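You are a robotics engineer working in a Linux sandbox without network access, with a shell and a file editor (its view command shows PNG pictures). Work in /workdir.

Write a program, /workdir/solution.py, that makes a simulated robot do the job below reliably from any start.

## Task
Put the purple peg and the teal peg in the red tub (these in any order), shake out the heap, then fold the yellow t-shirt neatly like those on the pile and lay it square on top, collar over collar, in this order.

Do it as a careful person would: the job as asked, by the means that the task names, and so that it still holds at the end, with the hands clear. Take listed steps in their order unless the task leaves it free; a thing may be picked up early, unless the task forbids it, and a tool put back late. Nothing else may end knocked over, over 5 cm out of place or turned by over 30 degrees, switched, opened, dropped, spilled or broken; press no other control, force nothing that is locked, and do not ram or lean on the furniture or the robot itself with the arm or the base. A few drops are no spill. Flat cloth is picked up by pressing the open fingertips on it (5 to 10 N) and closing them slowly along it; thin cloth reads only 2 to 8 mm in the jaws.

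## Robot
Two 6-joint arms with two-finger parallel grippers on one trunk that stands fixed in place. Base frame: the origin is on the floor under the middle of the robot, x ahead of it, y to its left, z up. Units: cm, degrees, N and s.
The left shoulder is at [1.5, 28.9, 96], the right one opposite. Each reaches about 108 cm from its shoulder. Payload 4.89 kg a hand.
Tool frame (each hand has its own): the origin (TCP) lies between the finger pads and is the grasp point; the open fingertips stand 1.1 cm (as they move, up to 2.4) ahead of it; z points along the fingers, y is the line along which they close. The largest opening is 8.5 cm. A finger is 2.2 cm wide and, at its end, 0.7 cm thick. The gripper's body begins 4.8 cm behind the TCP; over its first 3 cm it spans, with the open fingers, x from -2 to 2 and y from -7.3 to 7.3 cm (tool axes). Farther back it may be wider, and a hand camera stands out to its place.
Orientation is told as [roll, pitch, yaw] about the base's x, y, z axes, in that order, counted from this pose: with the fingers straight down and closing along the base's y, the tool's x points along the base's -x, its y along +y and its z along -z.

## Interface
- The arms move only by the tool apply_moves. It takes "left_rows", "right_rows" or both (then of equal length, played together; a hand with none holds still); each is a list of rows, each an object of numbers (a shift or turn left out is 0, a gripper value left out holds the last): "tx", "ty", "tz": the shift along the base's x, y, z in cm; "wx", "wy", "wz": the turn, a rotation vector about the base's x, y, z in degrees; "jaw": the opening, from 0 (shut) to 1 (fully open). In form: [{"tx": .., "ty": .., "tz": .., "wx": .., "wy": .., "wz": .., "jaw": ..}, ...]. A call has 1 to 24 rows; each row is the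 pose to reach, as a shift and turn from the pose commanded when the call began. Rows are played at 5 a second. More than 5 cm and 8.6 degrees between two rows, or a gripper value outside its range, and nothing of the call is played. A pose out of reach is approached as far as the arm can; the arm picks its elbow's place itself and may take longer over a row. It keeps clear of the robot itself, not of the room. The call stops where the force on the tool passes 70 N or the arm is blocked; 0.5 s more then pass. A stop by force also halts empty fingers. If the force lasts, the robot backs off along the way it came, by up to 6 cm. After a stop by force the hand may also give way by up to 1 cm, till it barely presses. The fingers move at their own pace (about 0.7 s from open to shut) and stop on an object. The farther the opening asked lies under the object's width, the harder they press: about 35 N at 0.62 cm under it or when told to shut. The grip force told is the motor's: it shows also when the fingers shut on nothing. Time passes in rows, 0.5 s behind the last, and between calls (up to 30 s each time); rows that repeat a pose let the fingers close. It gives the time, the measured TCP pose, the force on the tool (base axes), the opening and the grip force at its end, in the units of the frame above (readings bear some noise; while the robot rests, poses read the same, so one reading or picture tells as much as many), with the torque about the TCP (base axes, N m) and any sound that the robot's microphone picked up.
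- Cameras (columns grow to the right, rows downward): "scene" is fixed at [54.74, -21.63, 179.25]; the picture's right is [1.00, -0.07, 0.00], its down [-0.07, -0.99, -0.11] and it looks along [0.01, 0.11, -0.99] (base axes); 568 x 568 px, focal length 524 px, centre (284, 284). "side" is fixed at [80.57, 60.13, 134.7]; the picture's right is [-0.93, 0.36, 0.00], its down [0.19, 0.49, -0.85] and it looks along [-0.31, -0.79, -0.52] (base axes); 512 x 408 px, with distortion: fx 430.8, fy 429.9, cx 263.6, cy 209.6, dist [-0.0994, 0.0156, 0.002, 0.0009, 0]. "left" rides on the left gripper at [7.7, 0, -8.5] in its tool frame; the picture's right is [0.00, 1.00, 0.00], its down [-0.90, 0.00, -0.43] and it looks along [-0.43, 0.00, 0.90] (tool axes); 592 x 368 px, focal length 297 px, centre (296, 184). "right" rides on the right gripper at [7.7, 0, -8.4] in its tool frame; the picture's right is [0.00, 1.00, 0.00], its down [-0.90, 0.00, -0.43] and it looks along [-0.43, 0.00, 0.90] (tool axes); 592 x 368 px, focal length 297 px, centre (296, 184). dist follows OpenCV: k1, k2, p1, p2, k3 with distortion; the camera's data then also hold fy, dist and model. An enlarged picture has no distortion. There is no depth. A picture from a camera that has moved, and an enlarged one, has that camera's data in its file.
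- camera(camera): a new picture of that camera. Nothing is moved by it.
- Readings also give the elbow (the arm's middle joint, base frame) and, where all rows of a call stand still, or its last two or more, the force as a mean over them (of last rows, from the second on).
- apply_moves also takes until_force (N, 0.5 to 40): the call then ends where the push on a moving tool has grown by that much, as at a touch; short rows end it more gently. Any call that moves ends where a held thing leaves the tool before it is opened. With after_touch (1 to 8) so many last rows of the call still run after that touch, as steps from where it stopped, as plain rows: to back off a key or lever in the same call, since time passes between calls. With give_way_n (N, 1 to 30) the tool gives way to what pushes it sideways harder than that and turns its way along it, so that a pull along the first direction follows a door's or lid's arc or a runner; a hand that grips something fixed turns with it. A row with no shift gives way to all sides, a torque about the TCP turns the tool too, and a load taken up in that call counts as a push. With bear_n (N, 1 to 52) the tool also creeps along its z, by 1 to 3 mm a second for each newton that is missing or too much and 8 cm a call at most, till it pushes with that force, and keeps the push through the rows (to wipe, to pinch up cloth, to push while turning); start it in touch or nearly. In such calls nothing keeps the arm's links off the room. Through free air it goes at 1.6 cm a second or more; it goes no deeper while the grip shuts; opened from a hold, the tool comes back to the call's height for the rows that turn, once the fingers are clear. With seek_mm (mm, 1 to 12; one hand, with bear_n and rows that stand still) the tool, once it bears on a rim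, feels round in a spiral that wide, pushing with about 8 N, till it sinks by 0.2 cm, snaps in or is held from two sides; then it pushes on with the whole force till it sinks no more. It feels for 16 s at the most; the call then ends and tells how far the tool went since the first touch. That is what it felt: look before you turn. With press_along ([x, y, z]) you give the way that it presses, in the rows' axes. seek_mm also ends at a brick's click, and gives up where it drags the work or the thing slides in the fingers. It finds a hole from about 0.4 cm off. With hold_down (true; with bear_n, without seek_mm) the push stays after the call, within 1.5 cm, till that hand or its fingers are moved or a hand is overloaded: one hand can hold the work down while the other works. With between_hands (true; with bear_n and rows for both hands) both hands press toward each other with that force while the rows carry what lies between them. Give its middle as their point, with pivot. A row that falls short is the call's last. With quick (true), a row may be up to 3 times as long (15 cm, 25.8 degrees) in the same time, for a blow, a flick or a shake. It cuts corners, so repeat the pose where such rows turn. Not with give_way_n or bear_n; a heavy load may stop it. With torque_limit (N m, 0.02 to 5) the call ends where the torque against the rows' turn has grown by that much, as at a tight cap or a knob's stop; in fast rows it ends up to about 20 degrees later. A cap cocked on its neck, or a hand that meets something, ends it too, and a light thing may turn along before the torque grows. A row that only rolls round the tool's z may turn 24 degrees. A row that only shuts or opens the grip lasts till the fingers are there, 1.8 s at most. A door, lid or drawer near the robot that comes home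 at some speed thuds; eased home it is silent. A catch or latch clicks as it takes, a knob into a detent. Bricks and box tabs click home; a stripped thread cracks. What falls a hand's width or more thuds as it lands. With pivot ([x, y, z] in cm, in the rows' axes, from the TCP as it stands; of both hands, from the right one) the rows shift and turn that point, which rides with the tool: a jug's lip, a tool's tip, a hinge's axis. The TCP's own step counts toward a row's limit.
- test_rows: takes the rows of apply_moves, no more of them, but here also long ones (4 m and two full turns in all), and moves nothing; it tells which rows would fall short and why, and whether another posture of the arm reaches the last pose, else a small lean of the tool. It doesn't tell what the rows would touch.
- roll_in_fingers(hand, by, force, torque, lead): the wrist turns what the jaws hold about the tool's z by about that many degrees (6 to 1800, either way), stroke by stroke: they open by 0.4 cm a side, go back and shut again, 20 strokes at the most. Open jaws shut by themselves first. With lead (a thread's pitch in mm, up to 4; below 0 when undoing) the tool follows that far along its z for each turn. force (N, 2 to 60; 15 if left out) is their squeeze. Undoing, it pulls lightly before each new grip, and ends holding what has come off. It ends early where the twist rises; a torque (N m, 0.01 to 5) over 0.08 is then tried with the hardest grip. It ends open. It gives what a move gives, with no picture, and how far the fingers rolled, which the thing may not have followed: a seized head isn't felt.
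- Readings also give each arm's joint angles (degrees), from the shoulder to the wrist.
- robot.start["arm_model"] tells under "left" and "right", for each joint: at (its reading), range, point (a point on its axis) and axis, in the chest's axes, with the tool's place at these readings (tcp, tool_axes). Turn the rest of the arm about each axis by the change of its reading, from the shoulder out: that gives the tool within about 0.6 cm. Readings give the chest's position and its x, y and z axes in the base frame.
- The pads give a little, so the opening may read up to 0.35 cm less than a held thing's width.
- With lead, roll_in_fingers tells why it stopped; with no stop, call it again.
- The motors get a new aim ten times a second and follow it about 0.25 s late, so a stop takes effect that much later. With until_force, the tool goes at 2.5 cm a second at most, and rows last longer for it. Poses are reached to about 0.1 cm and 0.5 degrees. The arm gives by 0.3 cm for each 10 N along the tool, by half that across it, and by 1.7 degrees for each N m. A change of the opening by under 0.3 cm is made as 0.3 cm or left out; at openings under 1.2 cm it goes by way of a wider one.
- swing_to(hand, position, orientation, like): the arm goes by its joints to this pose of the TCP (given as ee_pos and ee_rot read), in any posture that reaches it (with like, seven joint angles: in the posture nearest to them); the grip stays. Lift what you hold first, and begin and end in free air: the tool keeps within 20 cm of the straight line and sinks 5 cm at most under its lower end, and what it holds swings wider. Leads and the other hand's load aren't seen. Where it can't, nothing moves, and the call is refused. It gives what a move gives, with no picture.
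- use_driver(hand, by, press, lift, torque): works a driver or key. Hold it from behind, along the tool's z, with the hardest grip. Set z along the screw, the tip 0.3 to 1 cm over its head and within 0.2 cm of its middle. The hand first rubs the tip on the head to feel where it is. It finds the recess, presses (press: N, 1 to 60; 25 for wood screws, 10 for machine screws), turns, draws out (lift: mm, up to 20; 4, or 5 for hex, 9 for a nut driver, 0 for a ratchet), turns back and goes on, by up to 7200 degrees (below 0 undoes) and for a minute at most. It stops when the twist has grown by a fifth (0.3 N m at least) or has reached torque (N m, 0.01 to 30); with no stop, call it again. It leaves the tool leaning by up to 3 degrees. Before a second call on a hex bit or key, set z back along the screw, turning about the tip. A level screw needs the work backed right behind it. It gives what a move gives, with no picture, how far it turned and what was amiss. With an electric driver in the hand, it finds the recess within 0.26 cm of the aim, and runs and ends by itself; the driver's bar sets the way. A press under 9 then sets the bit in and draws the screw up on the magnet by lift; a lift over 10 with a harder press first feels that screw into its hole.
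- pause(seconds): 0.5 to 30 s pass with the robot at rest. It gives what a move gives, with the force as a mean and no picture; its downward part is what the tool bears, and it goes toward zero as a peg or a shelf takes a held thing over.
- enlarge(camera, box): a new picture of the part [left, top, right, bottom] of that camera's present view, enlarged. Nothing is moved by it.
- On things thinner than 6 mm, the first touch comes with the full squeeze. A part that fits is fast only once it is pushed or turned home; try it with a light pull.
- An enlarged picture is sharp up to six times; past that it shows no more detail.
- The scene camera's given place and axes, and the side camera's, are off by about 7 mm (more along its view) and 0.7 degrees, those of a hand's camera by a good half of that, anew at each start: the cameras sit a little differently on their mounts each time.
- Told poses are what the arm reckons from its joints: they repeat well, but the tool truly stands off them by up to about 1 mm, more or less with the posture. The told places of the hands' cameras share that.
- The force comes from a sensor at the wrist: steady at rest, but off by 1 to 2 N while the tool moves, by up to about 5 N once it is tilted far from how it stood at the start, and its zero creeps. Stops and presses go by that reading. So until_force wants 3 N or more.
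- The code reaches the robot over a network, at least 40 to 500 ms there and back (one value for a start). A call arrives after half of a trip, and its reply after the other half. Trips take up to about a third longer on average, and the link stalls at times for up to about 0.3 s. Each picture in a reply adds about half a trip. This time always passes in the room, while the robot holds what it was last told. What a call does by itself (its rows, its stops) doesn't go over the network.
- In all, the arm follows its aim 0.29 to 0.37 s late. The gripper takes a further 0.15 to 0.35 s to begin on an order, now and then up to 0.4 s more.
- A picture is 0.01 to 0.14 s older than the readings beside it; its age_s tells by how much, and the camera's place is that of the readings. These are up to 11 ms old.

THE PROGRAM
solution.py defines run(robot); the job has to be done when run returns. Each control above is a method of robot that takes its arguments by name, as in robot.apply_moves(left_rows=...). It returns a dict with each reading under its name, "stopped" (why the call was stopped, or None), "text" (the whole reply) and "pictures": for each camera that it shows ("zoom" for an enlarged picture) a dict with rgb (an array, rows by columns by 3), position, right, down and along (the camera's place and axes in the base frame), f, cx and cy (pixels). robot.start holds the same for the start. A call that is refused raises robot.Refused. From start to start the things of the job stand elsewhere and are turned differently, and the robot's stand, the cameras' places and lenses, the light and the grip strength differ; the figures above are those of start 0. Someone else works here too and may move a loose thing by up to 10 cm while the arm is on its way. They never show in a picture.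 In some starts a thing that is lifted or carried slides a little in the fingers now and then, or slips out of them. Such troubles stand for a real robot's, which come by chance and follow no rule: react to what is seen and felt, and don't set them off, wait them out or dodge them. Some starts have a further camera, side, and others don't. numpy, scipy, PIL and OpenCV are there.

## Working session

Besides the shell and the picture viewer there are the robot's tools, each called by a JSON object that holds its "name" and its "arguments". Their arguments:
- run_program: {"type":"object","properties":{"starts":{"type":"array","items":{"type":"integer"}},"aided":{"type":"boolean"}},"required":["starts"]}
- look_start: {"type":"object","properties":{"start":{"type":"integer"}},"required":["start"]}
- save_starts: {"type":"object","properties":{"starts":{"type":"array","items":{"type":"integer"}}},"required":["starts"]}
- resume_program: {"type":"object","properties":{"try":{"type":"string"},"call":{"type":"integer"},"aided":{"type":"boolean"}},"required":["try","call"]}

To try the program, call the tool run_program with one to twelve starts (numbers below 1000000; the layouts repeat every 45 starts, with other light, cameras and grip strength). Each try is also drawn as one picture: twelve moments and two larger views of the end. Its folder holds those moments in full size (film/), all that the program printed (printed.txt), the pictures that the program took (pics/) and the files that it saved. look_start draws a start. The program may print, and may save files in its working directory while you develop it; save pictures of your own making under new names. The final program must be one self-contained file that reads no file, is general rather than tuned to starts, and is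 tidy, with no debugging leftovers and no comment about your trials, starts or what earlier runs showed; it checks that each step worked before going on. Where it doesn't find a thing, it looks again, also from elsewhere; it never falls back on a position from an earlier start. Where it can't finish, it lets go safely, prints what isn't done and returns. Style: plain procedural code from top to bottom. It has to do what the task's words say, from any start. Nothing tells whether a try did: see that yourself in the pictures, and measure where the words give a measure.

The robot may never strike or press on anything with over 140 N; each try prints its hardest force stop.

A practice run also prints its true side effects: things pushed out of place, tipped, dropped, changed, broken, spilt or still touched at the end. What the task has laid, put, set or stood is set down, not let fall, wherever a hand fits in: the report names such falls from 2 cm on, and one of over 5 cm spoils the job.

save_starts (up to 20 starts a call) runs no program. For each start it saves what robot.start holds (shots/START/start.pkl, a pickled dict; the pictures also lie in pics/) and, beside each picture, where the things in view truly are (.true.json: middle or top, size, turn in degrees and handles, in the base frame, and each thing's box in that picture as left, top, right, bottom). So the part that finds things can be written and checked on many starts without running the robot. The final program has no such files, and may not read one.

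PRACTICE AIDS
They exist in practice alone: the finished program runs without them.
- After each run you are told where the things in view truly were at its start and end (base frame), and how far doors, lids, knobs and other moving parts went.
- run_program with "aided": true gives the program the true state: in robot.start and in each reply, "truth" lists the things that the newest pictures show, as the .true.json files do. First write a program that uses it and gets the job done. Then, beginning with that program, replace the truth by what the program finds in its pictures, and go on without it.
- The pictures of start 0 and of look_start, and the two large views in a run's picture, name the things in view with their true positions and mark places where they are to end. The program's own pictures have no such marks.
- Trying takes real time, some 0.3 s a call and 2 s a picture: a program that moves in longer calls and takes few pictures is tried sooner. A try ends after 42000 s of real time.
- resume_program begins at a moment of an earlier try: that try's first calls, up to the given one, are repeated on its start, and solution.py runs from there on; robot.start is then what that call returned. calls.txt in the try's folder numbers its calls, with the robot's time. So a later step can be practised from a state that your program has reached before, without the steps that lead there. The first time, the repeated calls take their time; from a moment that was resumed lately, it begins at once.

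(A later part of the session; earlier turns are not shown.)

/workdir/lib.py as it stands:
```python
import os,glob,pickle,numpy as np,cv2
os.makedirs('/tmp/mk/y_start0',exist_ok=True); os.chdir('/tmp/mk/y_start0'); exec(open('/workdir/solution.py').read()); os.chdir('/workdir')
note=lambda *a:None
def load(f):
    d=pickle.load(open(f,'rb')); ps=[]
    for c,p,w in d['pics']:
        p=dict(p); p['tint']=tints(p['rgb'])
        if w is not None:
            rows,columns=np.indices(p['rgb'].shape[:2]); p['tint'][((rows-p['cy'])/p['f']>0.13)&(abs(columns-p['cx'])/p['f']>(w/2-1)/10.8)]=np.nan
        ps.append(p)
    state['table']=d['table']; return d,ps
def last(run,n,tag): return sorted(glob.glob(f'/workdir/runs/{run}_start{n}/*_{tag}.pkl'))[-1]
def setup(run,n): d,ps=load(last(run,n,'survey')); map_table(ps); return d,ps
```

{"name": "run_program", "arguments": {"starts": [543,551,570,573,565,569,572,574,545,553,547,552], "aided": true}}

```text
start 543: the program ran to its end; ended at 365 s after 153 calls; force stops 0; side effects: none; picture: runs/022_start543/film.png
truly, at the start (base frame, cm): purple peg middle [72.6, -30.4, 74.8], turned -32.0 degrees; red tub top [52.5, 0.8, 74.4], turned 107.0 degrees; teal peg middle [88.3, -33.4, 74.8], turned 13.0 degrees; yellow t-shirt middle [84.4, -7.6, 77.2], its own corners (two of the hem, then the upper outer ends) [[79.2, -13.5, 74.1], [83.6, -7.8, 74.1], [94.8, -11.1, 74.1], [75.1, -6.1, 74.1]], the middle of its top edge [91.9, -3.3, 74.5], 20% lying open; red tub middle [52.5, 0.8, 75.5], turned -73.0 degrees; small washing basket middle [73.9, 23.7, 78.2], turned -135.0 degrees
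truly, at the end (base frame, cm): purple peg middle [54.5, -0.3, 75.2], turned -77.0 degrees; red tub top [52.4, 0.8, 74.4], turned 107.0 degrees; teal peg middle [50.3, 2.2, 75.2], turned -74.0 degrees; yellow t-shirt middle [108.1, -50.2, 79.7], its own corners (two of the hem, then the upper outer ends) [[115.8, -42.7, 78.9], [116.4, -47.8, 80.2], [108.1, -48.4, 80.8], [109.1, -50.4, 79.3]], the middle of its top edge [116.5, -43.9, 79.4], 24% lying open; folded blue t-shirt middle [108.4, -49.8, 77.1], turned -54.0 degrees; folded green t-shirt middle [109.3, -49.3, 75.0], turned -56.0 degrees

start 551: the program ran to its end; ended at 321 s after 150 calls; force stops 0; side effects: none; picture: runs/022_start551/film.png
truly, at the start (base frame, cm): purple peg middle [77.9, -20.0, 74.8], turned -48.0 degrees; red tub top [51.4, 14.1, 74.4], turned 129.0 degrees; teal peg middle [89.1, -23.2, 74.8], turned 39.0 degrees; yellow t-shirt middle [85.3, 4.8, 77.2], its own corners (two of the hem, then the upper outer ends) [[90.5, 10.7, 74.1], [86.1, 5.0, 74.1], [74.9, 8.2, 74.1], [94.6, 3.2, 74.1]], the middle of its top edge [77.8, 0.4, 74.5], 21% lying open; small washing basket middle [79.6, 37.5, 78.2], turned -146.0 degrees; red tub middle [51.4, 14.1, 75.5], turned -51.0 degrees
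truly, at the end (base frame, cm): purple peg middle [53.5, 13.8, 75.2], turned -56.0 degrees; red tub top [51.2, 14.0, 74.4], turned 129.0 degrees; teal peg middle [48.6, 14.5, 75.2], turned -52.0 degrees; yellow t-shirt middle [108.0, -34.4, 79.5], its own corners (two of the hem, then the upper outer ends) [[114.3, -28.1, 79.4], [116.9, -31.4, 78.8], [109.7, -31.3, 79.9], [115.1, -35.2, 79.5]], the middle of its top edge [116.1, -27.6, 78.7], 26% lying open; folded blue t-shirt middle [109.6, -34.6, 77.1], turned -73.0 degrees; folded green t-shirt middle [110.8, -31.5, 75.0], turned -57.0 degrees

start 570: the program ran to its end; ended at 329 s after 154 calls; force stops 0; side effects: none; picture: runs/022_start570/film.png
truly, at the start (base frame, cm): purple peg middle [77.1, -16.2, 74.8], turned -179.0 degrees; red tub top [55.1, 17.0, 74.4], turned 113.0 degrees; teal peg middle [87.4, -20.4, 74.8], turned -68.0 degrees; yellow t-shirt middle [84.4, 6.5, 77.2], its own corners (two of the hem, then the upper outer ends) [[79.2, 0.6, 74.1], [83.6, 6.3, 74.1], [94.8, 3.1, 74.1], [75.1, 8.1, 74.1]], the middle of its top edge [91.9, 10.9, 74.5], 20% lying open; red tub middle [55.1, 17.0, 75.5], turned -67.0 degrees; small washing basket middle [75.0, 37.9, 78.2], turned -138.0 degrees
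truly, at the end (base frame, cm): purple peg middle [56.6, 15.8, 75.2], turned 107.0 degrees; red tub top [54.4, 16.8, 74.4], turned 114.0 degrees; teal peg middle [51.8, 17.8, 75.2], turned -68.0 degrees; yellow t-shirt middle [107.2, -33.0, 79.5], its own corners (two of the hem, then the upper outer ends) [[114.4, -25.6, 78.6], [115.4, -32.4, 79.5], [107.8, -29.7, 80.5], [113.4, -36.1, 79.0]], the middle of its top edge [116.2, -27.0, 78.3], 26% lying open; folded blue t-shirt middle [108.9, -32.6, 77.1], turned -66.0 degrees; folded green t-shirt middle [109.3, -31.7, 75.0], turned -68.0 degrees; red tub middle [54.4, 16.8, 75.5], turned -66.0 degrees; small washing basket middle [75.0, 37.9, 78.2], turned -138.0 degrees

start 573: the program ran to its end; ended at 433 s after 191 calls; force stops 0; side effects: none; picture: runs/022_start573/film.png
truly, at the start (base frame, cm): purple peg middle [74.9, -24.6, 74.8], turned -46.0 degrees; red tub top [52.1, 4.5, 74.4], turned 106.0 degrees; teal peg middle [89.0, -27.2, 74.8], turned 12.0 degrees; yellow t-shirt middle [85.3, -2.3, 77.2], its own corners (two of the hem, then the upper outer ends) [[90.5, 3.6, 74.1], [86.1, -2.1, 74.1], [74.9, 1.2, 74.1], [94.6, -3.8, 74.1]], the middle of its top edge [77.8, -6.6, 74.5], 21% lying open; red tub middle [52.1, 4.5, 75.5], turned -74.0 degrees; small washing basket middle [77.8, 28.4, 78.2], turned -120.0 degrees
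truly, at the end (base frame, cm): purple peg middle [53.4, 3.0, 75.2], turned -82.0 degrees; red tub top [51.5, 4.4, 74.4], turned 106.0 degrees; teal peg middle [49.2, 5.6, 75.2], turned -75.0 degrees; yellow t-shirt middle [103.1, -46.0, 79.7], its own corners (two of the hem, then the upper outer ends) [[109.5, -37.5, 78.5], [108.7, -42.2, 80.6], [102.5, -40.6, 80.5], [109.9, -46.0, 80.6]], the middle of its top edge [112.4, -41.3, 78.4], 24% lying open; folded blue t-shirt middle [106.2, -46.7, 77.1], turned -97.0 degrees; folded green t-shirt middle [109.2, -42.3, 75.0], turned -70.0 degrees
Not done: lay it square on the pile (an edge of the shirt lies 2.6 cm off the pile's).

start 565: the program ran to its end; ended at 347 s after 166 calls; force stops 0; side effects: none; picture: runs/022_start565/film.png
truly, at the start (base frame, cm): purple peg middle [78.1, -17.7, 74.8], turned -144.0 degrees; red tub top [52.3, 13.0, 74.4], turned 155.0 degrees; teal peg middle [87.7, -25.1, 74.8], turned -92.0 degrees; yellow t-shirt middle [85.3, 4.8, 77.2], its own corners (two of the hem, then the upper outer ends) [[90.5, 10.7, 74.1], [86.1, 5.0, 74.1], [74.9, 8.2, 74.1], [94.6, 3.2, 74.1]], the middle of its top edge [77.8, 0.4, 74.5], 21% lying open; red tub middle [52.3, 13.0, 75.5], turned -25.0 degrees
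truly, at the end (base frame, cm): purple peg middle [54.6, 14.2, 75.2], turned 150.0 degrees; red tub top [52.4, 13.0, 74.4], turned 155.0 degrees; teal peg middle [49.9, 12.7, 75.2], turned 155.0 degrees; yellow t-shirt middle [107.6, -37.7, 79.6], its own corners (two of the hem, then the upper outer ends) [[115.1, -30.8, 78.3], [114.3, -34.0, 78.7], [111.0, -33.1, 81.1], [114.9, -38.5, 79.6]], the middle of its top edge [114.9, -28.4, 78.4], 25% lying open; folded blue t-shirt middle [107.9, -37.4, 77.1], turned -53.0 degrees; folded green t-shirt middle [108.6, -34.9, 75.0], turned -46.0 degrees; small washing basket middle [75.4, 37.7, 78.2], turned -140.0 degrees

start 569: the program ran to its end; ended at 310 s after 133 calls; force stops 0; side effects: none; picture: runs/022_start569/film.png
truly, at the start (base frame, cm): purple peg middle [74.4, -32.9, 74.8], turned -101.0 degrees; red tub top [56.0, -7.0, 74.4], turned 114.0 degrees; teal peg middle [86.7, -34.9, 74.8], turned -43.0 degrees; yellow t-shirt middle [84.4, -7.6, 77.2], its own corners (two of the hem, then the upper outer ends) [[79.2, -13.5, 74.1], [83.6, -7.8, 74.1], [94.8, -11.1, 74.1], [75.1, -6.1, 74.1]], the middle of its top edge [91.9, -3.3, 74.5], 20% lying open; red tub middle [56.0, -7.0, 75.5], turned -66.0 degrees; small washing basket middle [75.5, 20.5, 78.2], turned -118.0 degrees
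truly, at the end (base frame, cm): purple peg middle [58.0, -8.2, 75.2], turned 108.0 degrees; red tub top [55.6, -7.1, 74.4], turned 115.0 degrees; teal peg middle [53.3, -6.3, 75.2], turned -66.0 degrees; yellow t-shirt middle [111.7, -49.3, 79.5], its own corners (two of the hem, then the upper outer ends) [[115.4, -40.6, 78.5], [121.5, -51.7, 79.7], [118.5, -46.9, 78.6], [111.7, -46.2, 79.0]], the middle of its top edge [116.0, -39.3, 76.2], 30% lying open; folded blue t-shirt middle [110.6, -49.9, 77.1], turned -23.0 degrees; folded green t-shirt middle [110.6, -48.8, 75.0], turned -26.0 degrees

start 572: the program ran to its end; ended at 294 s after 143 calls; force stops 0; side effects: none; picture: runs/022_start572/film.png
truly, at the start (base frame, cm): purple peg middle [68.2, -18.9, 74.8], turned 10.0 degrees; red tub top [49.0, 7.9, 74.4], turned 122.0 degrees; teal peg middle [87.5, -28.2, 74.8], turned 44.0 degrees; yellow t-shirt middle [81.8, 1.2, 77.2], its own corners (two of the hem, then the upper outer ends) [[87.0, 7.2, 74.1], [82.5, 1.4, 74.1], [71.3, 4.7, 74.1], [91.1, -0.3, 74.1]], the middle of its top edge [74.2, -3.1, 74.5], 21% lying open; small washing basket middle [74.9, 32.7, 78.2], turned -115.0 degrees; red tub middle [49.0, 7.9, 75.5], turned -58.0 degrees
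truly, at the end (base frame, cm): purple peg middle [51.3, 7.5, 75.2], turned -60.0 degrees; red tub top [49.0, 7.9, 74.4], turned 122.0 degrees; teal peg middle [46.7, 8.8, 75.2], turned -58.0 degrees; yellow t-shirt middle [106.0, -34.4, 79.6], its own corners (two of the hem, then the upper outer ends) [[112.1, -26.0, 78.3], [114.1, -31.9, 79.5], [104.2, -29.5, 80.6], [112.6, -33.0, 79.4]], the middle of its top edge [113.5, -26.4, 79.0], 25% lying open; folded blue t-shirt middle [106.7, -33.5, 77.1], turned -38.0 degrees; folded green t-shirt middle [106.9, -32.0, 75.0], turned -40.0 degrees; small washing basket middle [74.9, 32.7, 78.2], turned -115.0 degrees

start 574: the program ran to its end; ended at 399 s after 155 calls; force stops 0; side effects: none; picture: runs/022_start574/film.png
truly, at the start (base frame, cm): purple peg middle [71.8, -33.0, 74.8], turned 65.0 degrees; red tub top [52.4, -6.6, 74.4], turned 114.0 degrees; teal peg middle [85.8, -39.1, 74.8], turned 25.0 degrees; yellow t-shirt middle [81.8, -12.9, 77.2], its own corners (two of the hem, then the upper outer ends) [[87.0, -7.0, 74.1], [82.5, -12.7, 74.1], [71.3, -9.4, 74.1], [91.1, -14.5, 74.1]], the middle of its top edge [74.2, -17.2, 74.5], 21% lying open; red tub middle [52.4, -6.6, 75.5], turned -66.0 degrees; small washing basket middle [73.4, 19.8, 78.2], turned -137.0 degrees
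truly, at the end (base frame, cm): purple peg middle [55.3, -7.4, 75.2], turned -69.0 degrees; red tub top [52.5, -6.5, 74.4], turned 112.0 degrees; teal peg middle [50.9, -5.1, 75.2], turned -67.0 degrees; yellow t-shirt middle [103.0, -49.7, 79.5], its own corners (two of the hem, then the upper outer ends) [[113.1, -43.6, 78.9], [113.1, -50.9, 79.8], [102.5, -43.4, 80.0], [109.6, -52.7, 79.0]], the middle of its top edge [112.8, -45.2, 79.5], 25% lying open; folded blue t-shirt middle [104.1, -49.0, 77.1], turned -65.0 degrees; folded green t-shirt middle [104.6, -48.1, 75.0], turned -67.0 degrees

start 545: the program ran to its end; ended at 273 s after 132 calls; force stops 0; side effects: none; picture: runs/022_start545/film.png
truly, at the start (base frame, cm): purple peg middle [69.6, -26.7, 74.8], turned -17.0 degrees; red tub top [51.1, -1.4, 74.4], turned 133.0 degrees; teal peg middle [86.2, -32.4, 74.8], turned 127.0 degrees; yellow t-shirt middle [81.8, -5.8, 77.2], its own corners (two of the hem, then the upper outer ends) [[87.0, 0.1, 74.1], [82.5, -5.6, 74.1], [71.3, -2.4, 74.1], [91.1, -7.4, 74.1]], the middle of its top edge [74.2, -10.2, 74.5], 21% lying open; red tub middle [51.1, -1.4, 75.5], turned -47.0 degrees; small washing basket middle [73.1, 24.4, 78.2], turned -114.0 degrees
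truly, at the end (base frame, cm): purple peg middle [55.3, -2.2, 75.2], turned -58.0 degrees; red tub top [51.1, -1.4, 74.4], turned 123.0 degrees; teal peg middle [53.8, -3.0, 75.2], turned 123.0 degrees; yellow t-shirt middle [103.0, -47.3, 79.6], its own corners (two of the hem, then the upper outer ends) [[105.9, -36.7, 78.3], [110.5, -42.7, 79.5], [102.5, -41.6, 79.6], [109.0, -46.9, 79.7]], the middle of its top edge [109.7, -38.4, 78.3], 26% lying open; folded blue t-shirt middle [103.8, -46.7, 77.1], turned -41.0 degrees; folded green t-shirt middle [104.2, -45.4, 75.0], turned -44.0 degrees; small washing basket middle [73.1, 24.4, 78.2], turned -114.0 degrees

start 553: the program ran to its end; ended at 385 s after 159 calls; force stops 0; side effects: none; picture: runs/022_start553/film.png
truly, at the start (base frame, cm): purple peg middle [65.2, -23.8, 74.8], turned 45.0 degrees; red tub top [50.7, 3.7, 74.4], turned 143.0 degrees; teal peg middle [80.3, -24.3, 74.8], turned -161.0 degrees; yellow t-shirt middle [78.2, -2.3, 77.2], its own corners (two of the hem, then the upper outer ends) [[83.5, 3.6, 74.1], [79.0, -2.1, 74.1], [67.8, 1.2, 74.1], [87.5, -3.8, 74.1]], the middle of its top edge [70.7, -6.6, 74.5], 21% lying open; red tub middle [50.7, 3.7, 75.5], turned -37.0 degrees; small washing basket middle [68.9, 33.2, 78.2], turned -134.0 degrees; folded blue t-shirt middle [99.4, -43.0, 77.1], turned -52.0 degrees; folded green t-shirt middle [100.3, -42.6, 75.0], turned -55.0 degrees
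truly, at the end (base frame, cm): purple peg middle [53.1, 3.7, 75.2], turned -42.0 degrees; red tub top [50.5, 3.6, 74.4], turned 143.0 degrees; teal peg middle [48.0, 3.4, 75.2], turned 144.0 degrees; yellow t-shirt middle [99.7, -43.6, 79.5], its own corners (two of the hem, then the upper outer ends) [[106.6, -36.8, 78.7], [107.3, -41.5, 78.7], [103.1, -40.9, 80.4], [104.0, -42.6, 80.3]], the middle of its top edge [107.9, -35.2, 78.3], 28% lying open; folded blue t-shirt middle [99.2, -43.3, 77.1], turned -55.0 degrees; folded green t-shirt middle [100.4, -42.6, 75.0], turned -55.0 degrees; small washing basket middle [68.9, 33.2, 78.2], turned -134.0 degrees

start 547: the program ran to its end; ended at 444 s after 187 calls; force stops 0; side effects: none; picture: runs/022_start547/film.png
truly, at the start (base frame, cm): purple peg middle [64.5, -25.1, 74.8], turned -31.0 degrees; red tub top [43.5, -5.2, 74.4], turned 140.0 degrees; teal peg middle [76.5, -29.4, 74.8], turned -81.0 degrees; yellow t-shirt middle [73.8, -4.1, 77.2], its own corners (two of the hem, then the upper outer ends) [[68.6, -10.0, 74.1], [73.0, -4.3, 74.1], [84.2, -7.5, 74.1], [64.5, -2.5, 74.1]], the middle of its top edge [81.3, 0.3, 74.5], 20% lying open; small washing basket middle [65.8, 26.3, 78.2], turned -150.0 degrees; red tub middle [43.5, -5.2, 75.5], turned -40.0 degrees; folded blue t-shirt middle [95.4, -41.7, 77.1], turned -46.0 degrees; folded green t-shirt middle [96.0, -40.9, 75.0], turned -48.0 degrees
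truly, at the end (base frame, cm): purple peg middle [45.8, -5.2, 75.2], turned -44.0 degrees; red tub top [43.4, -5.3, 74.4], turned 140.0 degrees; teal peg middle [40.8, -5.2, 75.2], turned -41.0 degrees; yellow t-shirt middle [78.3, -7.1, 74.8], its own corners (two of the hem, then the upper outer ends) [[55.7, -16.4, 74.5], [56.6, 3.6, 74.2], [90.5, 6.9, 74.3], [92.3, -15.3, 76.2]], the middle of its top edge [96.0, -6.0, 75.3], 77% lying open; red tub middle [43.4, -5.3, 75.5], turned -40.0 degrees; small washing basket middle [65.8, 26.3, 78.2], turned -150.0 degrees
Not done: shake out the heap, fold the t-shirt, lay it square on the pile (dev clock).

start 552: the program ran to its end; ended at 444 s after 197 calls; force stops 0; side effects: none; picture: runs/022_start552/film.png
truly, at the start (base frame, cm): purple peg middle [70.6, -26.5, 74.8], turned -110.0 degrees; red tub top [48.4, 0.8, 74.4], turned 135.0 degrees; teal peg middle [85.1, -29.5, 74.8], turned 102.0 degrees; yellow t-shirt middle [81.8, -5.8, 77.2], its own corners (two of the hem, then the upper outer ends) [[87.0, 0.1, 74.1], [82.5, -5.6, 74.1], [71.3, -2.4, 74.1], [91.1, -7.4, 74.1]], the middle of its top edge [74.2, -10.2, 74.5], 21% lying open; red tub middle [48.4, 0.8, 75.5], turned -45.0 degrees; small washing basket middle [74.1, 24.9, 78.2], turned -134.0 degrees
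truly, at the end (base frame, cm): purple peg middle [50.4, 0.6, 75.2], turned 128.0 degrees; red tub top [48.1, 0.6, 74.4], turned 136.0 degrees; teal peg middle [45.5, 0.5, 75.2], turned 136.0 degrees; yellow t-shirt middle [79.4, -7.7, 74.7], its own corners (two of the hem, then the upper outer ends) [[66.4, 9.5, 75.5], [79.7, 11.4, 74.2], [103.2, -6.6, 74.1], [63.3, -24.8, 75.6]], the middle of its top edge [86.1, -25.2, 74.3], 78% lying open; small washing basket middle [74.3, 25.3, 78.2], turned -134.0 degrees; folded blue t-shirt middle [103.4, -40.9, 77.1], turned -16.0 degrees; folded green t-shirt middle [103.5, -40.1, 75.0], turned -18.0 degrees; red tub middle [48.1, 0.6, 75.5], turned -44.0 degrees
Not done: shake out the heap, fold the t-shirt, lay it square on the pile (dev clock).
```

```bash
cd /workdir; python3 score.py 022 2>&1 | tail -40; for n in 543 551 570 573 565 569 572 574 545 553; do echo "== $n"; grep -E "^(inset|path miss|DRAG|END|TUG|drawn|error|misfit|MIS|tuck)" runs/022_start$n/log.txt | cut -c1-200; done
```

```text
022 543  18.7x22.1 f-2.9 c+2.1 l-0.6 r+0.4 fill0.82 own 18.6x21.0 a-5 fill 0.85 out 1.5 neck [11.9  0.9] (-0.9, 4.3) seen pile off [ 0.4 -0.4] 0.6
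022 543  18.3x22.4 f-1.8 c+1.3 l+0.1 r-0.7 fill0.87 own 17.9x22.1 a+1 fill 0.87 out 1.2 neck [10.9  2. ] (1.2, 4.2) seen pile off [ 0.4 -0.4] 0.6
022 543  19.4x22.5 f-0.8 c+0.4 l-0.8 r+1.3 fill0.83 own 19.1x21.9 a-3 fill 0.84 out 1.3 neck [10.  -0.1] (1.2, 4.2) seen pile off [ 0.4 -0.4] 0.6
022 545  20.6x22.7 f-0.1 c-0.1 l+1.2 r+0.5 fill0.83 own 20.3x22.3 a+2 fill 0.84 out 1.6 neck [10.1  1. ] (0.1, 3.8) seen pile off [0.2 0. ] 1.1
547 -
022 551  19.6x21.4 f-2.7 c+1.2 l-1.4 r+2.1 fill0.82 own 19.6x20.8 a-2 fill 0.82 out 1.5 neck [12.4 -0.5] (-1.3, 3.9) seen pile off [-2.5 -1.2] -0.1
022 551  19.6x22.4 f+1.0 c-1.5 l+0.2 r+0.5 fill0.84 own 19.4x21.8 a+2 fill 0.85 out 1.4 neck [8.8 1.8] (0.6, 4.1) seen pile off [-2.7 -1.3] -0.1
022 551  20.4x22.7 f+2.5 c-2.8 l-0.7 r+2.3 fill0.82 own 19.9x22.5 a-5 fill 0.83 out 1.5 neck [ 7.5 -0.2] (0.5, 3.8) seen pile off [-2.7 -1.3] -0.1
552 -
022 553  21.3x23.0 f-1.6 c+1.8 l-0.3 r+2.7 fill0.80 own 20.7x22.9 a+2 fill 0.81 out 1.5 neck [12.3 -0.6] (-0.4, 3.7) seen pile off [ 0.5 -0.6] 0.5
022 553  22.5x22.9 f-1.1 c+1.1 l+1.0 r+2.5 fill0.83 own 22.0x22.8 a+3 fill 0.83 out 1.5 neck [11.5  0.9] (0.1, 3.6) seen pile off [ 0.5 -0.6] 0.5
022 565  18.6x22.9 f-2.2 c+2.2 l-1.4 r+1.1 fill0.77 own 18.7x21.5 a-7 fill 0.80 out 2.0 neck [12.8 -0.4] (-1.5, 4.3) seen pile off [-0.7 -0.8] -0.2
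022 565  19.2x22.8 f-0.1 c+0.1 l+0.2 r+0.1 fill0.83 own 18.9x22.6 a+0 fill 0.83 out 1.5 neck [10.7  1.9] (0.1, 4.5) seen pile off [-0.7 -0.8] -0.2
022 565  19.4x23.3 f+0.6 c-0.2 l-0.6 r+1.1 fill0.80 own 19.1x22.1 a-6 fill 0.84 out 1.4 neck [10.1  0.2] (0.2, 4.0) seen pile off [-0.7 -0.8] -0.2
022 569  20.1x25.2 f+1.0 c+1.3 l-0.6 r+1.8 fill0.78 own 20.3x22.9 a-8 fill 0.83 out 1.8 neck [11.9 -0.8] (-2.0, 3.6) seen pile off [ 0.1 -0.3] 0.7
022 570  23.0x24.1 f-0.9 c+2.2 l+0.0 r+4.1 fill0.63 own 19.7x21.7 a+23 fill 0.80 out 2.0 neck [10.8  2.9] (0.1, 3.9) seen pile off [ 0.3 -0.6] -0.3
022 570  20.6x23.1 f-0.3 c+0.5 l+0.5 r+1.2 fill0.77 own 19.4x21.9 a+11 fill 0.84 out 1.8 neck [10.2  2.1] (0.1, 3.5) seen pile off [ 0.3 -0.6] -0.3
022 570  19.9x22.8 f+0.6 c-0.7 l+0.7 r+0.2 fill0.82 own 19.5x22.4 a+6 fill 0.83 out 1.6 neck [9. 2.] (0.1, 3.5) seen pile off [ 0.3 -0.6] -0.3
022 572  19.9x22.6 f-1.1 c+0.8 l+1.7 r-0.8 fill0.83 own 19.5x22.3 a+4 fill 0.83 out 1.6 neck [11.5  1.1] (0.8, 3.8) seen pile off [-0.3  0.1] 1.1
022 572  19.8x22.8 f+0.9 c-1.0 l+0.2 r+0.6 fill0.81 own 19.4x22.5 a-7 fill 0.82 out 1.4 neck [ 9.8 -1. ] (0.8, 3.7) seen pile off [-0.3  0.1] 1.1
022 573  18.2x20.2 f-1.5 c-1.2 l-4.0 r+3.3 fill0.79 own 18.4x19.0 a-11 fill 0.81 out 1.3 neck [10.9 -6.5] (-2.6, 4.5) seen pile off [-5.3 -2.4] 0.1
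022 573  19.1x21.1 f+2.7 c-4.5 l-1.6 r+1.8 fill0.83 own 18.9x20.8 a+2 fill 0.83 out 1.3 neck [ 7.7 -2.2] (0.1, 4.8) seen pile off [-5.6 -2.6] 0.1
022 573  19.7x21.8 f+4.1 c-5.2 l-3.0 r+3.8 fill0.81 own 19.3x21.0 a-6 fill 0.83 out 1.7 neck [ 5.1 -5.4] (0.1, 3.9) seen pile off [-5.6 -2.6] 0.1
022 573  20.0x22.0 f+4.7 c-5.6 l+0.6 r+0.5 fill0.74 own 19.3x20.9 a+10 fill 0.79 out 1.8 neck [ 4.7 -0.4] (0.2, 4.0) seen pile off [-5.6 -2.6] 0.1
022 574  19.9x23.3 f-1.3 c+1.7 l+2.1 r-1.1 fill0.81 own 19.7x22.4 a+6 fill 0.84 out 1.7 neck [11.4  2.1] (1.4, 3.5) seen pile off [-0.1  0.5] 1.7
022 574  19.3x22.6 f+0.1 c-0.4 l+0.4 r+0.0 fill0.87 own 19.0x22.2 a+2 fill 0.87 out 1.3 neck [ 9.5 -0.2] (1.3, 3.6) seen pile off [-0.1  0.5] 1.7
== 543
tuck left 1.182
tuck right -0.3021
inset 2.3
path miss 9.834 slant 50.98 36.23 reach 108.8
DRAG [114.7 -45.4  88.5  -8.3  57.6   9.6   0. ] error -25.42 miss 9.846 swerve 1.833
END [105.9 -59.6  79.6 -43.6  24.9  -2.3   0. ]
drawn -0.1337
error [ 1.9 -0.1  0.4] [1 2.6 0.47] 3.627 0.9487
TUG 1 [2.6 0.5] [102.1 -49.6  78.8 -51.   12.6 -15.6   0. ] [ 99.8 -50.8  79.6 -51.   12.6 -15.6   0. ]
error [0.9 0.8 1. ] [-1 2 0.15] 1.616 0.2449
TUG -1 [2.  0.2] [106.7 -58.7  79.  -40.4  27.4 -23.3   0. ] [105.2 -60.   79.6 -40.4  27.4 -23.3   0. ]
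error [-0.  -0.5 -3.3] None 0.6649 -0.3351
misfit 0.9229 [-10.8  -9.6  10.8   8.6]
== 551
tuck left 1.032
tuck right 1.161
inset 2.3
path miss 15.8 slant 53.57 34.44 reach 108.8
DRAG [114.  -28.6  88.8  -4.9  57.   10.6   0. ] error -12.9 miss 15.85 swerve -1.5
END [109.9 -43.9  79.9 -38.2  35.   -0.5   0. ]
drawn -2.921
error [ 4.2 -0.5  5.1] [1 5.2 2.69] 18.95 3.595
TUG 1 [5.2 2.7] [104.6 -33.6  79.1 -36.9  22.4 -16.8   0. ] [ 98.8 -34.4  79.9 -36.9  22.4 -16.8   0. ]
drawn -0.6906
error [1.2 1.1 0.7] [-1 2.6 0.47] 2.798 0.4032
TUG -1 [2.6 0.5] [106.8 -43.1  79.3 -41.4  27.  -23.8   0. ] [105.  -45.   79.9 -41.4  27.  -23.8   0. ]
error [-0.3 -0.1 -3.4] None 0.5559 -0.4441
misfit 0.9392 [-11.   -9.8  10.5   9.6]
== 570
tuck left 0.3147
tuck right 1.061
inset 2.3
path miss 20.32 slant 62.77 38.2 reach 108.8
DRAG [114.2 -30.5  88.4  -6.3  57.2  10.2   0. ] error -8.648 miss 20.43 swerve -1.5
END [108.7 -45.   79.5 -44.9  29.8  -2.8   0. ]
drawn -0.09177
error [ 1.2 -1.4 21.5] [1 1.2 6.39] 21.9 0.4209
TUG 1 [1.2 6.4] [103.5 -38.8  78.7 -41.8  17.9 -16.    0. ] [ 99.7 -33.5  79.5 -41.8  17.9 -16.    0. ]
error [-0.   0.2  8.4] [1 1.2 2.14] 2.827 1.695
TUG 1 [1.2 2.1] [100.2 -33.6  78.7 -55.   11.5 -16.4   0. ] [ 98.2 -32.1  79.5 -55.   11.5 -16.4   0. ]
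error [-1.2  0.9  1. ] None 2.284 1.284
misfit 1.75 [-12.   -8.5   9.7  10.4]
== 573
MISHAP the peg is not in the fingers
MISHAP stopped in row 9 (right hand): the held thing left the tool; the commanded pose is now the measured one
tuck left 0.106
tuck right 1.213
inset 2.3
path miss 16.09 slant 64.64 33.83 reach 108.8
DRAG [114.8 -43.7  88.1  -9.2  57.7   9.3   0. ] error -17.65 miss 16.14 swerve -1.5
END [104.1 -53.7  79.2 -48.7  19.6  -4.1   0. ]
drawn -5.664
error [ 5.3 -1.2 -2.4] [1 7.4 1.03] 29.73 3.665
TUG 1 [7.4 1. ] [102.8 -43.3  78.5 -55.3  15.9 -23.    0. ] [ 95.7 -45.5  79.2 -55.3  15.9 -23.    0. ]
drawn -0.7983
error [1.9 0.9 0. ] [-1 3.2 0.79] 4.515 0.3333
TUG -1 [3.2 0.8] [102.3 -54.8  78.4 -52.9  14.5 -19.1   0. ] [ 99.7 -56.9  79.2 -52.9  14.5 -19.1   0. ]
drawn 5.928
error [ 0.8 -0.8 -5.3] [1 2.4 -0.72] 2.345 0.4675
TUG 1 [ 2.4 -0.7] [ 95.8 -44.8  78.  -68.2   0.    0.    0. ] [ 94.  -46.5  79.2 -68.2   0.    0.    0. ]
drawn 11.33
misfit 2.606 [-10.2  -6.9  10.5  12. ]
== 565
MISHAP stopped in row 9 (right hand): the held thing left the tool; the commanded pose is now the measured one
tuck left 0.624
tuck right 2.24
inset 2.3
path miss 5.496 slant 46.57 46.57 reach 108.8
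DRAG [114.3 -32.   88.4  -4.   56.8  10.9   0. ] error -11.06 miss 5.498 swerve -0.1773
END [107.3 -46.8  79.5 -37.7  25.   -0.3   0. ]
drawn -1.834
error [ 2.7 -0.3 -0.6] [1 3.8 0.61] 7.471 1.404
TUG 1 [3.8 0.6] [102.9 -36.2  78.7 -41.8  17.9 -16.    0. ] [ 99.8 -38.6  79.5 -41.8  17.9 -16.    0. ]
drawn -0.5134
error [0.7 0.9 1.9] [-1 2 -0.1] 1.532 0.3934
TUG -1 [ 2.  -0.1] [108.2 -46.8  78.9 -29.3  27.9 -15.7   0. ] [106.8 -48.2  79.5 -29.3  27.9 -15.7   0. ]
error [ 0.2  0.1 -3.7] None 0.6214 -0.3786
misfit 0.4671 [-10.9  -9.1  11.3   9.4]
== 569
tuck left -0.05877
tuck right 2.186
inset 5.3
path miss 6.734 slant 52.32 30.29 reach 108.8
DRAG [114.7 -45.5  88.5   9.6  53.8   4.5   0. ] error -26.38 miss 6.737 swerve 3.275
END [110.9 -61.1  79.6 -15.5  43.6   2.3   0. ]
error [-0.1 -0.8 -5.9] None 1.954 0.9545
misfit 0.8113 [-12.  -10.2  11.9   8.7]
== 572
tuck left 0.9134
tuck right 1.181
inset 2.3
path miss 2.3 slant 43.85 30.2 reach 108.8
DRAG [114.1 -30.2  88.4  -0.5  56.1  11.9   0. ] error -17.52 miss 2.3 swerve 2.711
END [107.3 -44.2  79.5 -34.6  25.    0.8   0. ]
error [0.9 1.1 3.9] [-1 2.6 -0.53] 2.749 0.6326
TUG -1 [ 2.6 -0.5] [107.8 -43.3  78.8 -20.9  26.2 -10.    0. ] [105.8 -45.1  79.5 -20.9  26.2 -10.    0. ]
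error [-0.8 -0.2 -4. ] None 1.395 0.3954
misfit 1.167 [-11.6  -9.7  10.    9.2]
== 574
MISHAP the peg is not in the fingers
tuck left 1.11
tuck right 0.7959
inset 2.3
path miss 3.828 slant 54.79 41.31 reach 108.8
DRAG [113.7 -49.8  88.3 -15.5  48.6   2.3   0. ] error -25.28 miss 3.829 swerve 4.112
END [100.3 -57.9  79.4 -59.4  18.5  -7.7   0. ]
drawn -0.1262
error [1.4 0.9 2.4] [-1 2.8 -0.09] 2.875 0.2984
TUG -1 [ 2.8 -0.1] [101.  -57.4  78.5 -58.8  10.4 -17.1   0. ] [ 98.5 -58.5  79.4 -58.8  10.4 -17.1   0. ]
error [-0.5 -0.4 -3.1] None 0.7732 -0.2268
misfit 0.7408 [-11.3  -9.7  10.3   8.9]
== 545
tuck left 1.674
tuck right 1.211
inset 2.3
path miss 1.254 slant 35.21 26.41 reach 106
DRAG [111.1 -42.4  88.4  -8.   37.5   9.7   0. ] error -8.052 miss 1.254 swerve 0.6848
END [103.4 -58.3  79.5 -38.7  20.   -0.6   0. ]
error [-0.5  0.3  3.2] None 0.7665 -0.2335
misfit 1.173 [-11.3  -9.5  10.3  10.1]
== 553
MISHAP stopped in row 2 (right hand): the held thing left the tool; the commanded pose is now the measured one
tuck left 2.315
tuck right 1.992
inset 2.3
path miss 0.8982 slant 35.95 25.85 reach 104.6
DRAG [107.6 -41.2  88.2 -20.   29.1   5.8   0. ] error -7.828 miss 0.8982 swerve 0.7643
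END [ 97.8 -54.6  79.3 -50.6  19.4  -4.7   0. ]
drawn -0.5104
error [ 1.  -1.   3.4] [1 1.8 1.71] 2.549 0.2007
TUG 1 [1.8 1.7] [ 92.9 -43.5  78.1 -46.    0.    0.    0. ] [ 90.5 -43.3  79.3 -46.    0.    0.    0. ]
error [ 0.4 -0.3 -0.9] None 0.2443 -0.7557
misfit 1.262 [-10.5 -10.9  11.2  10.4]
```

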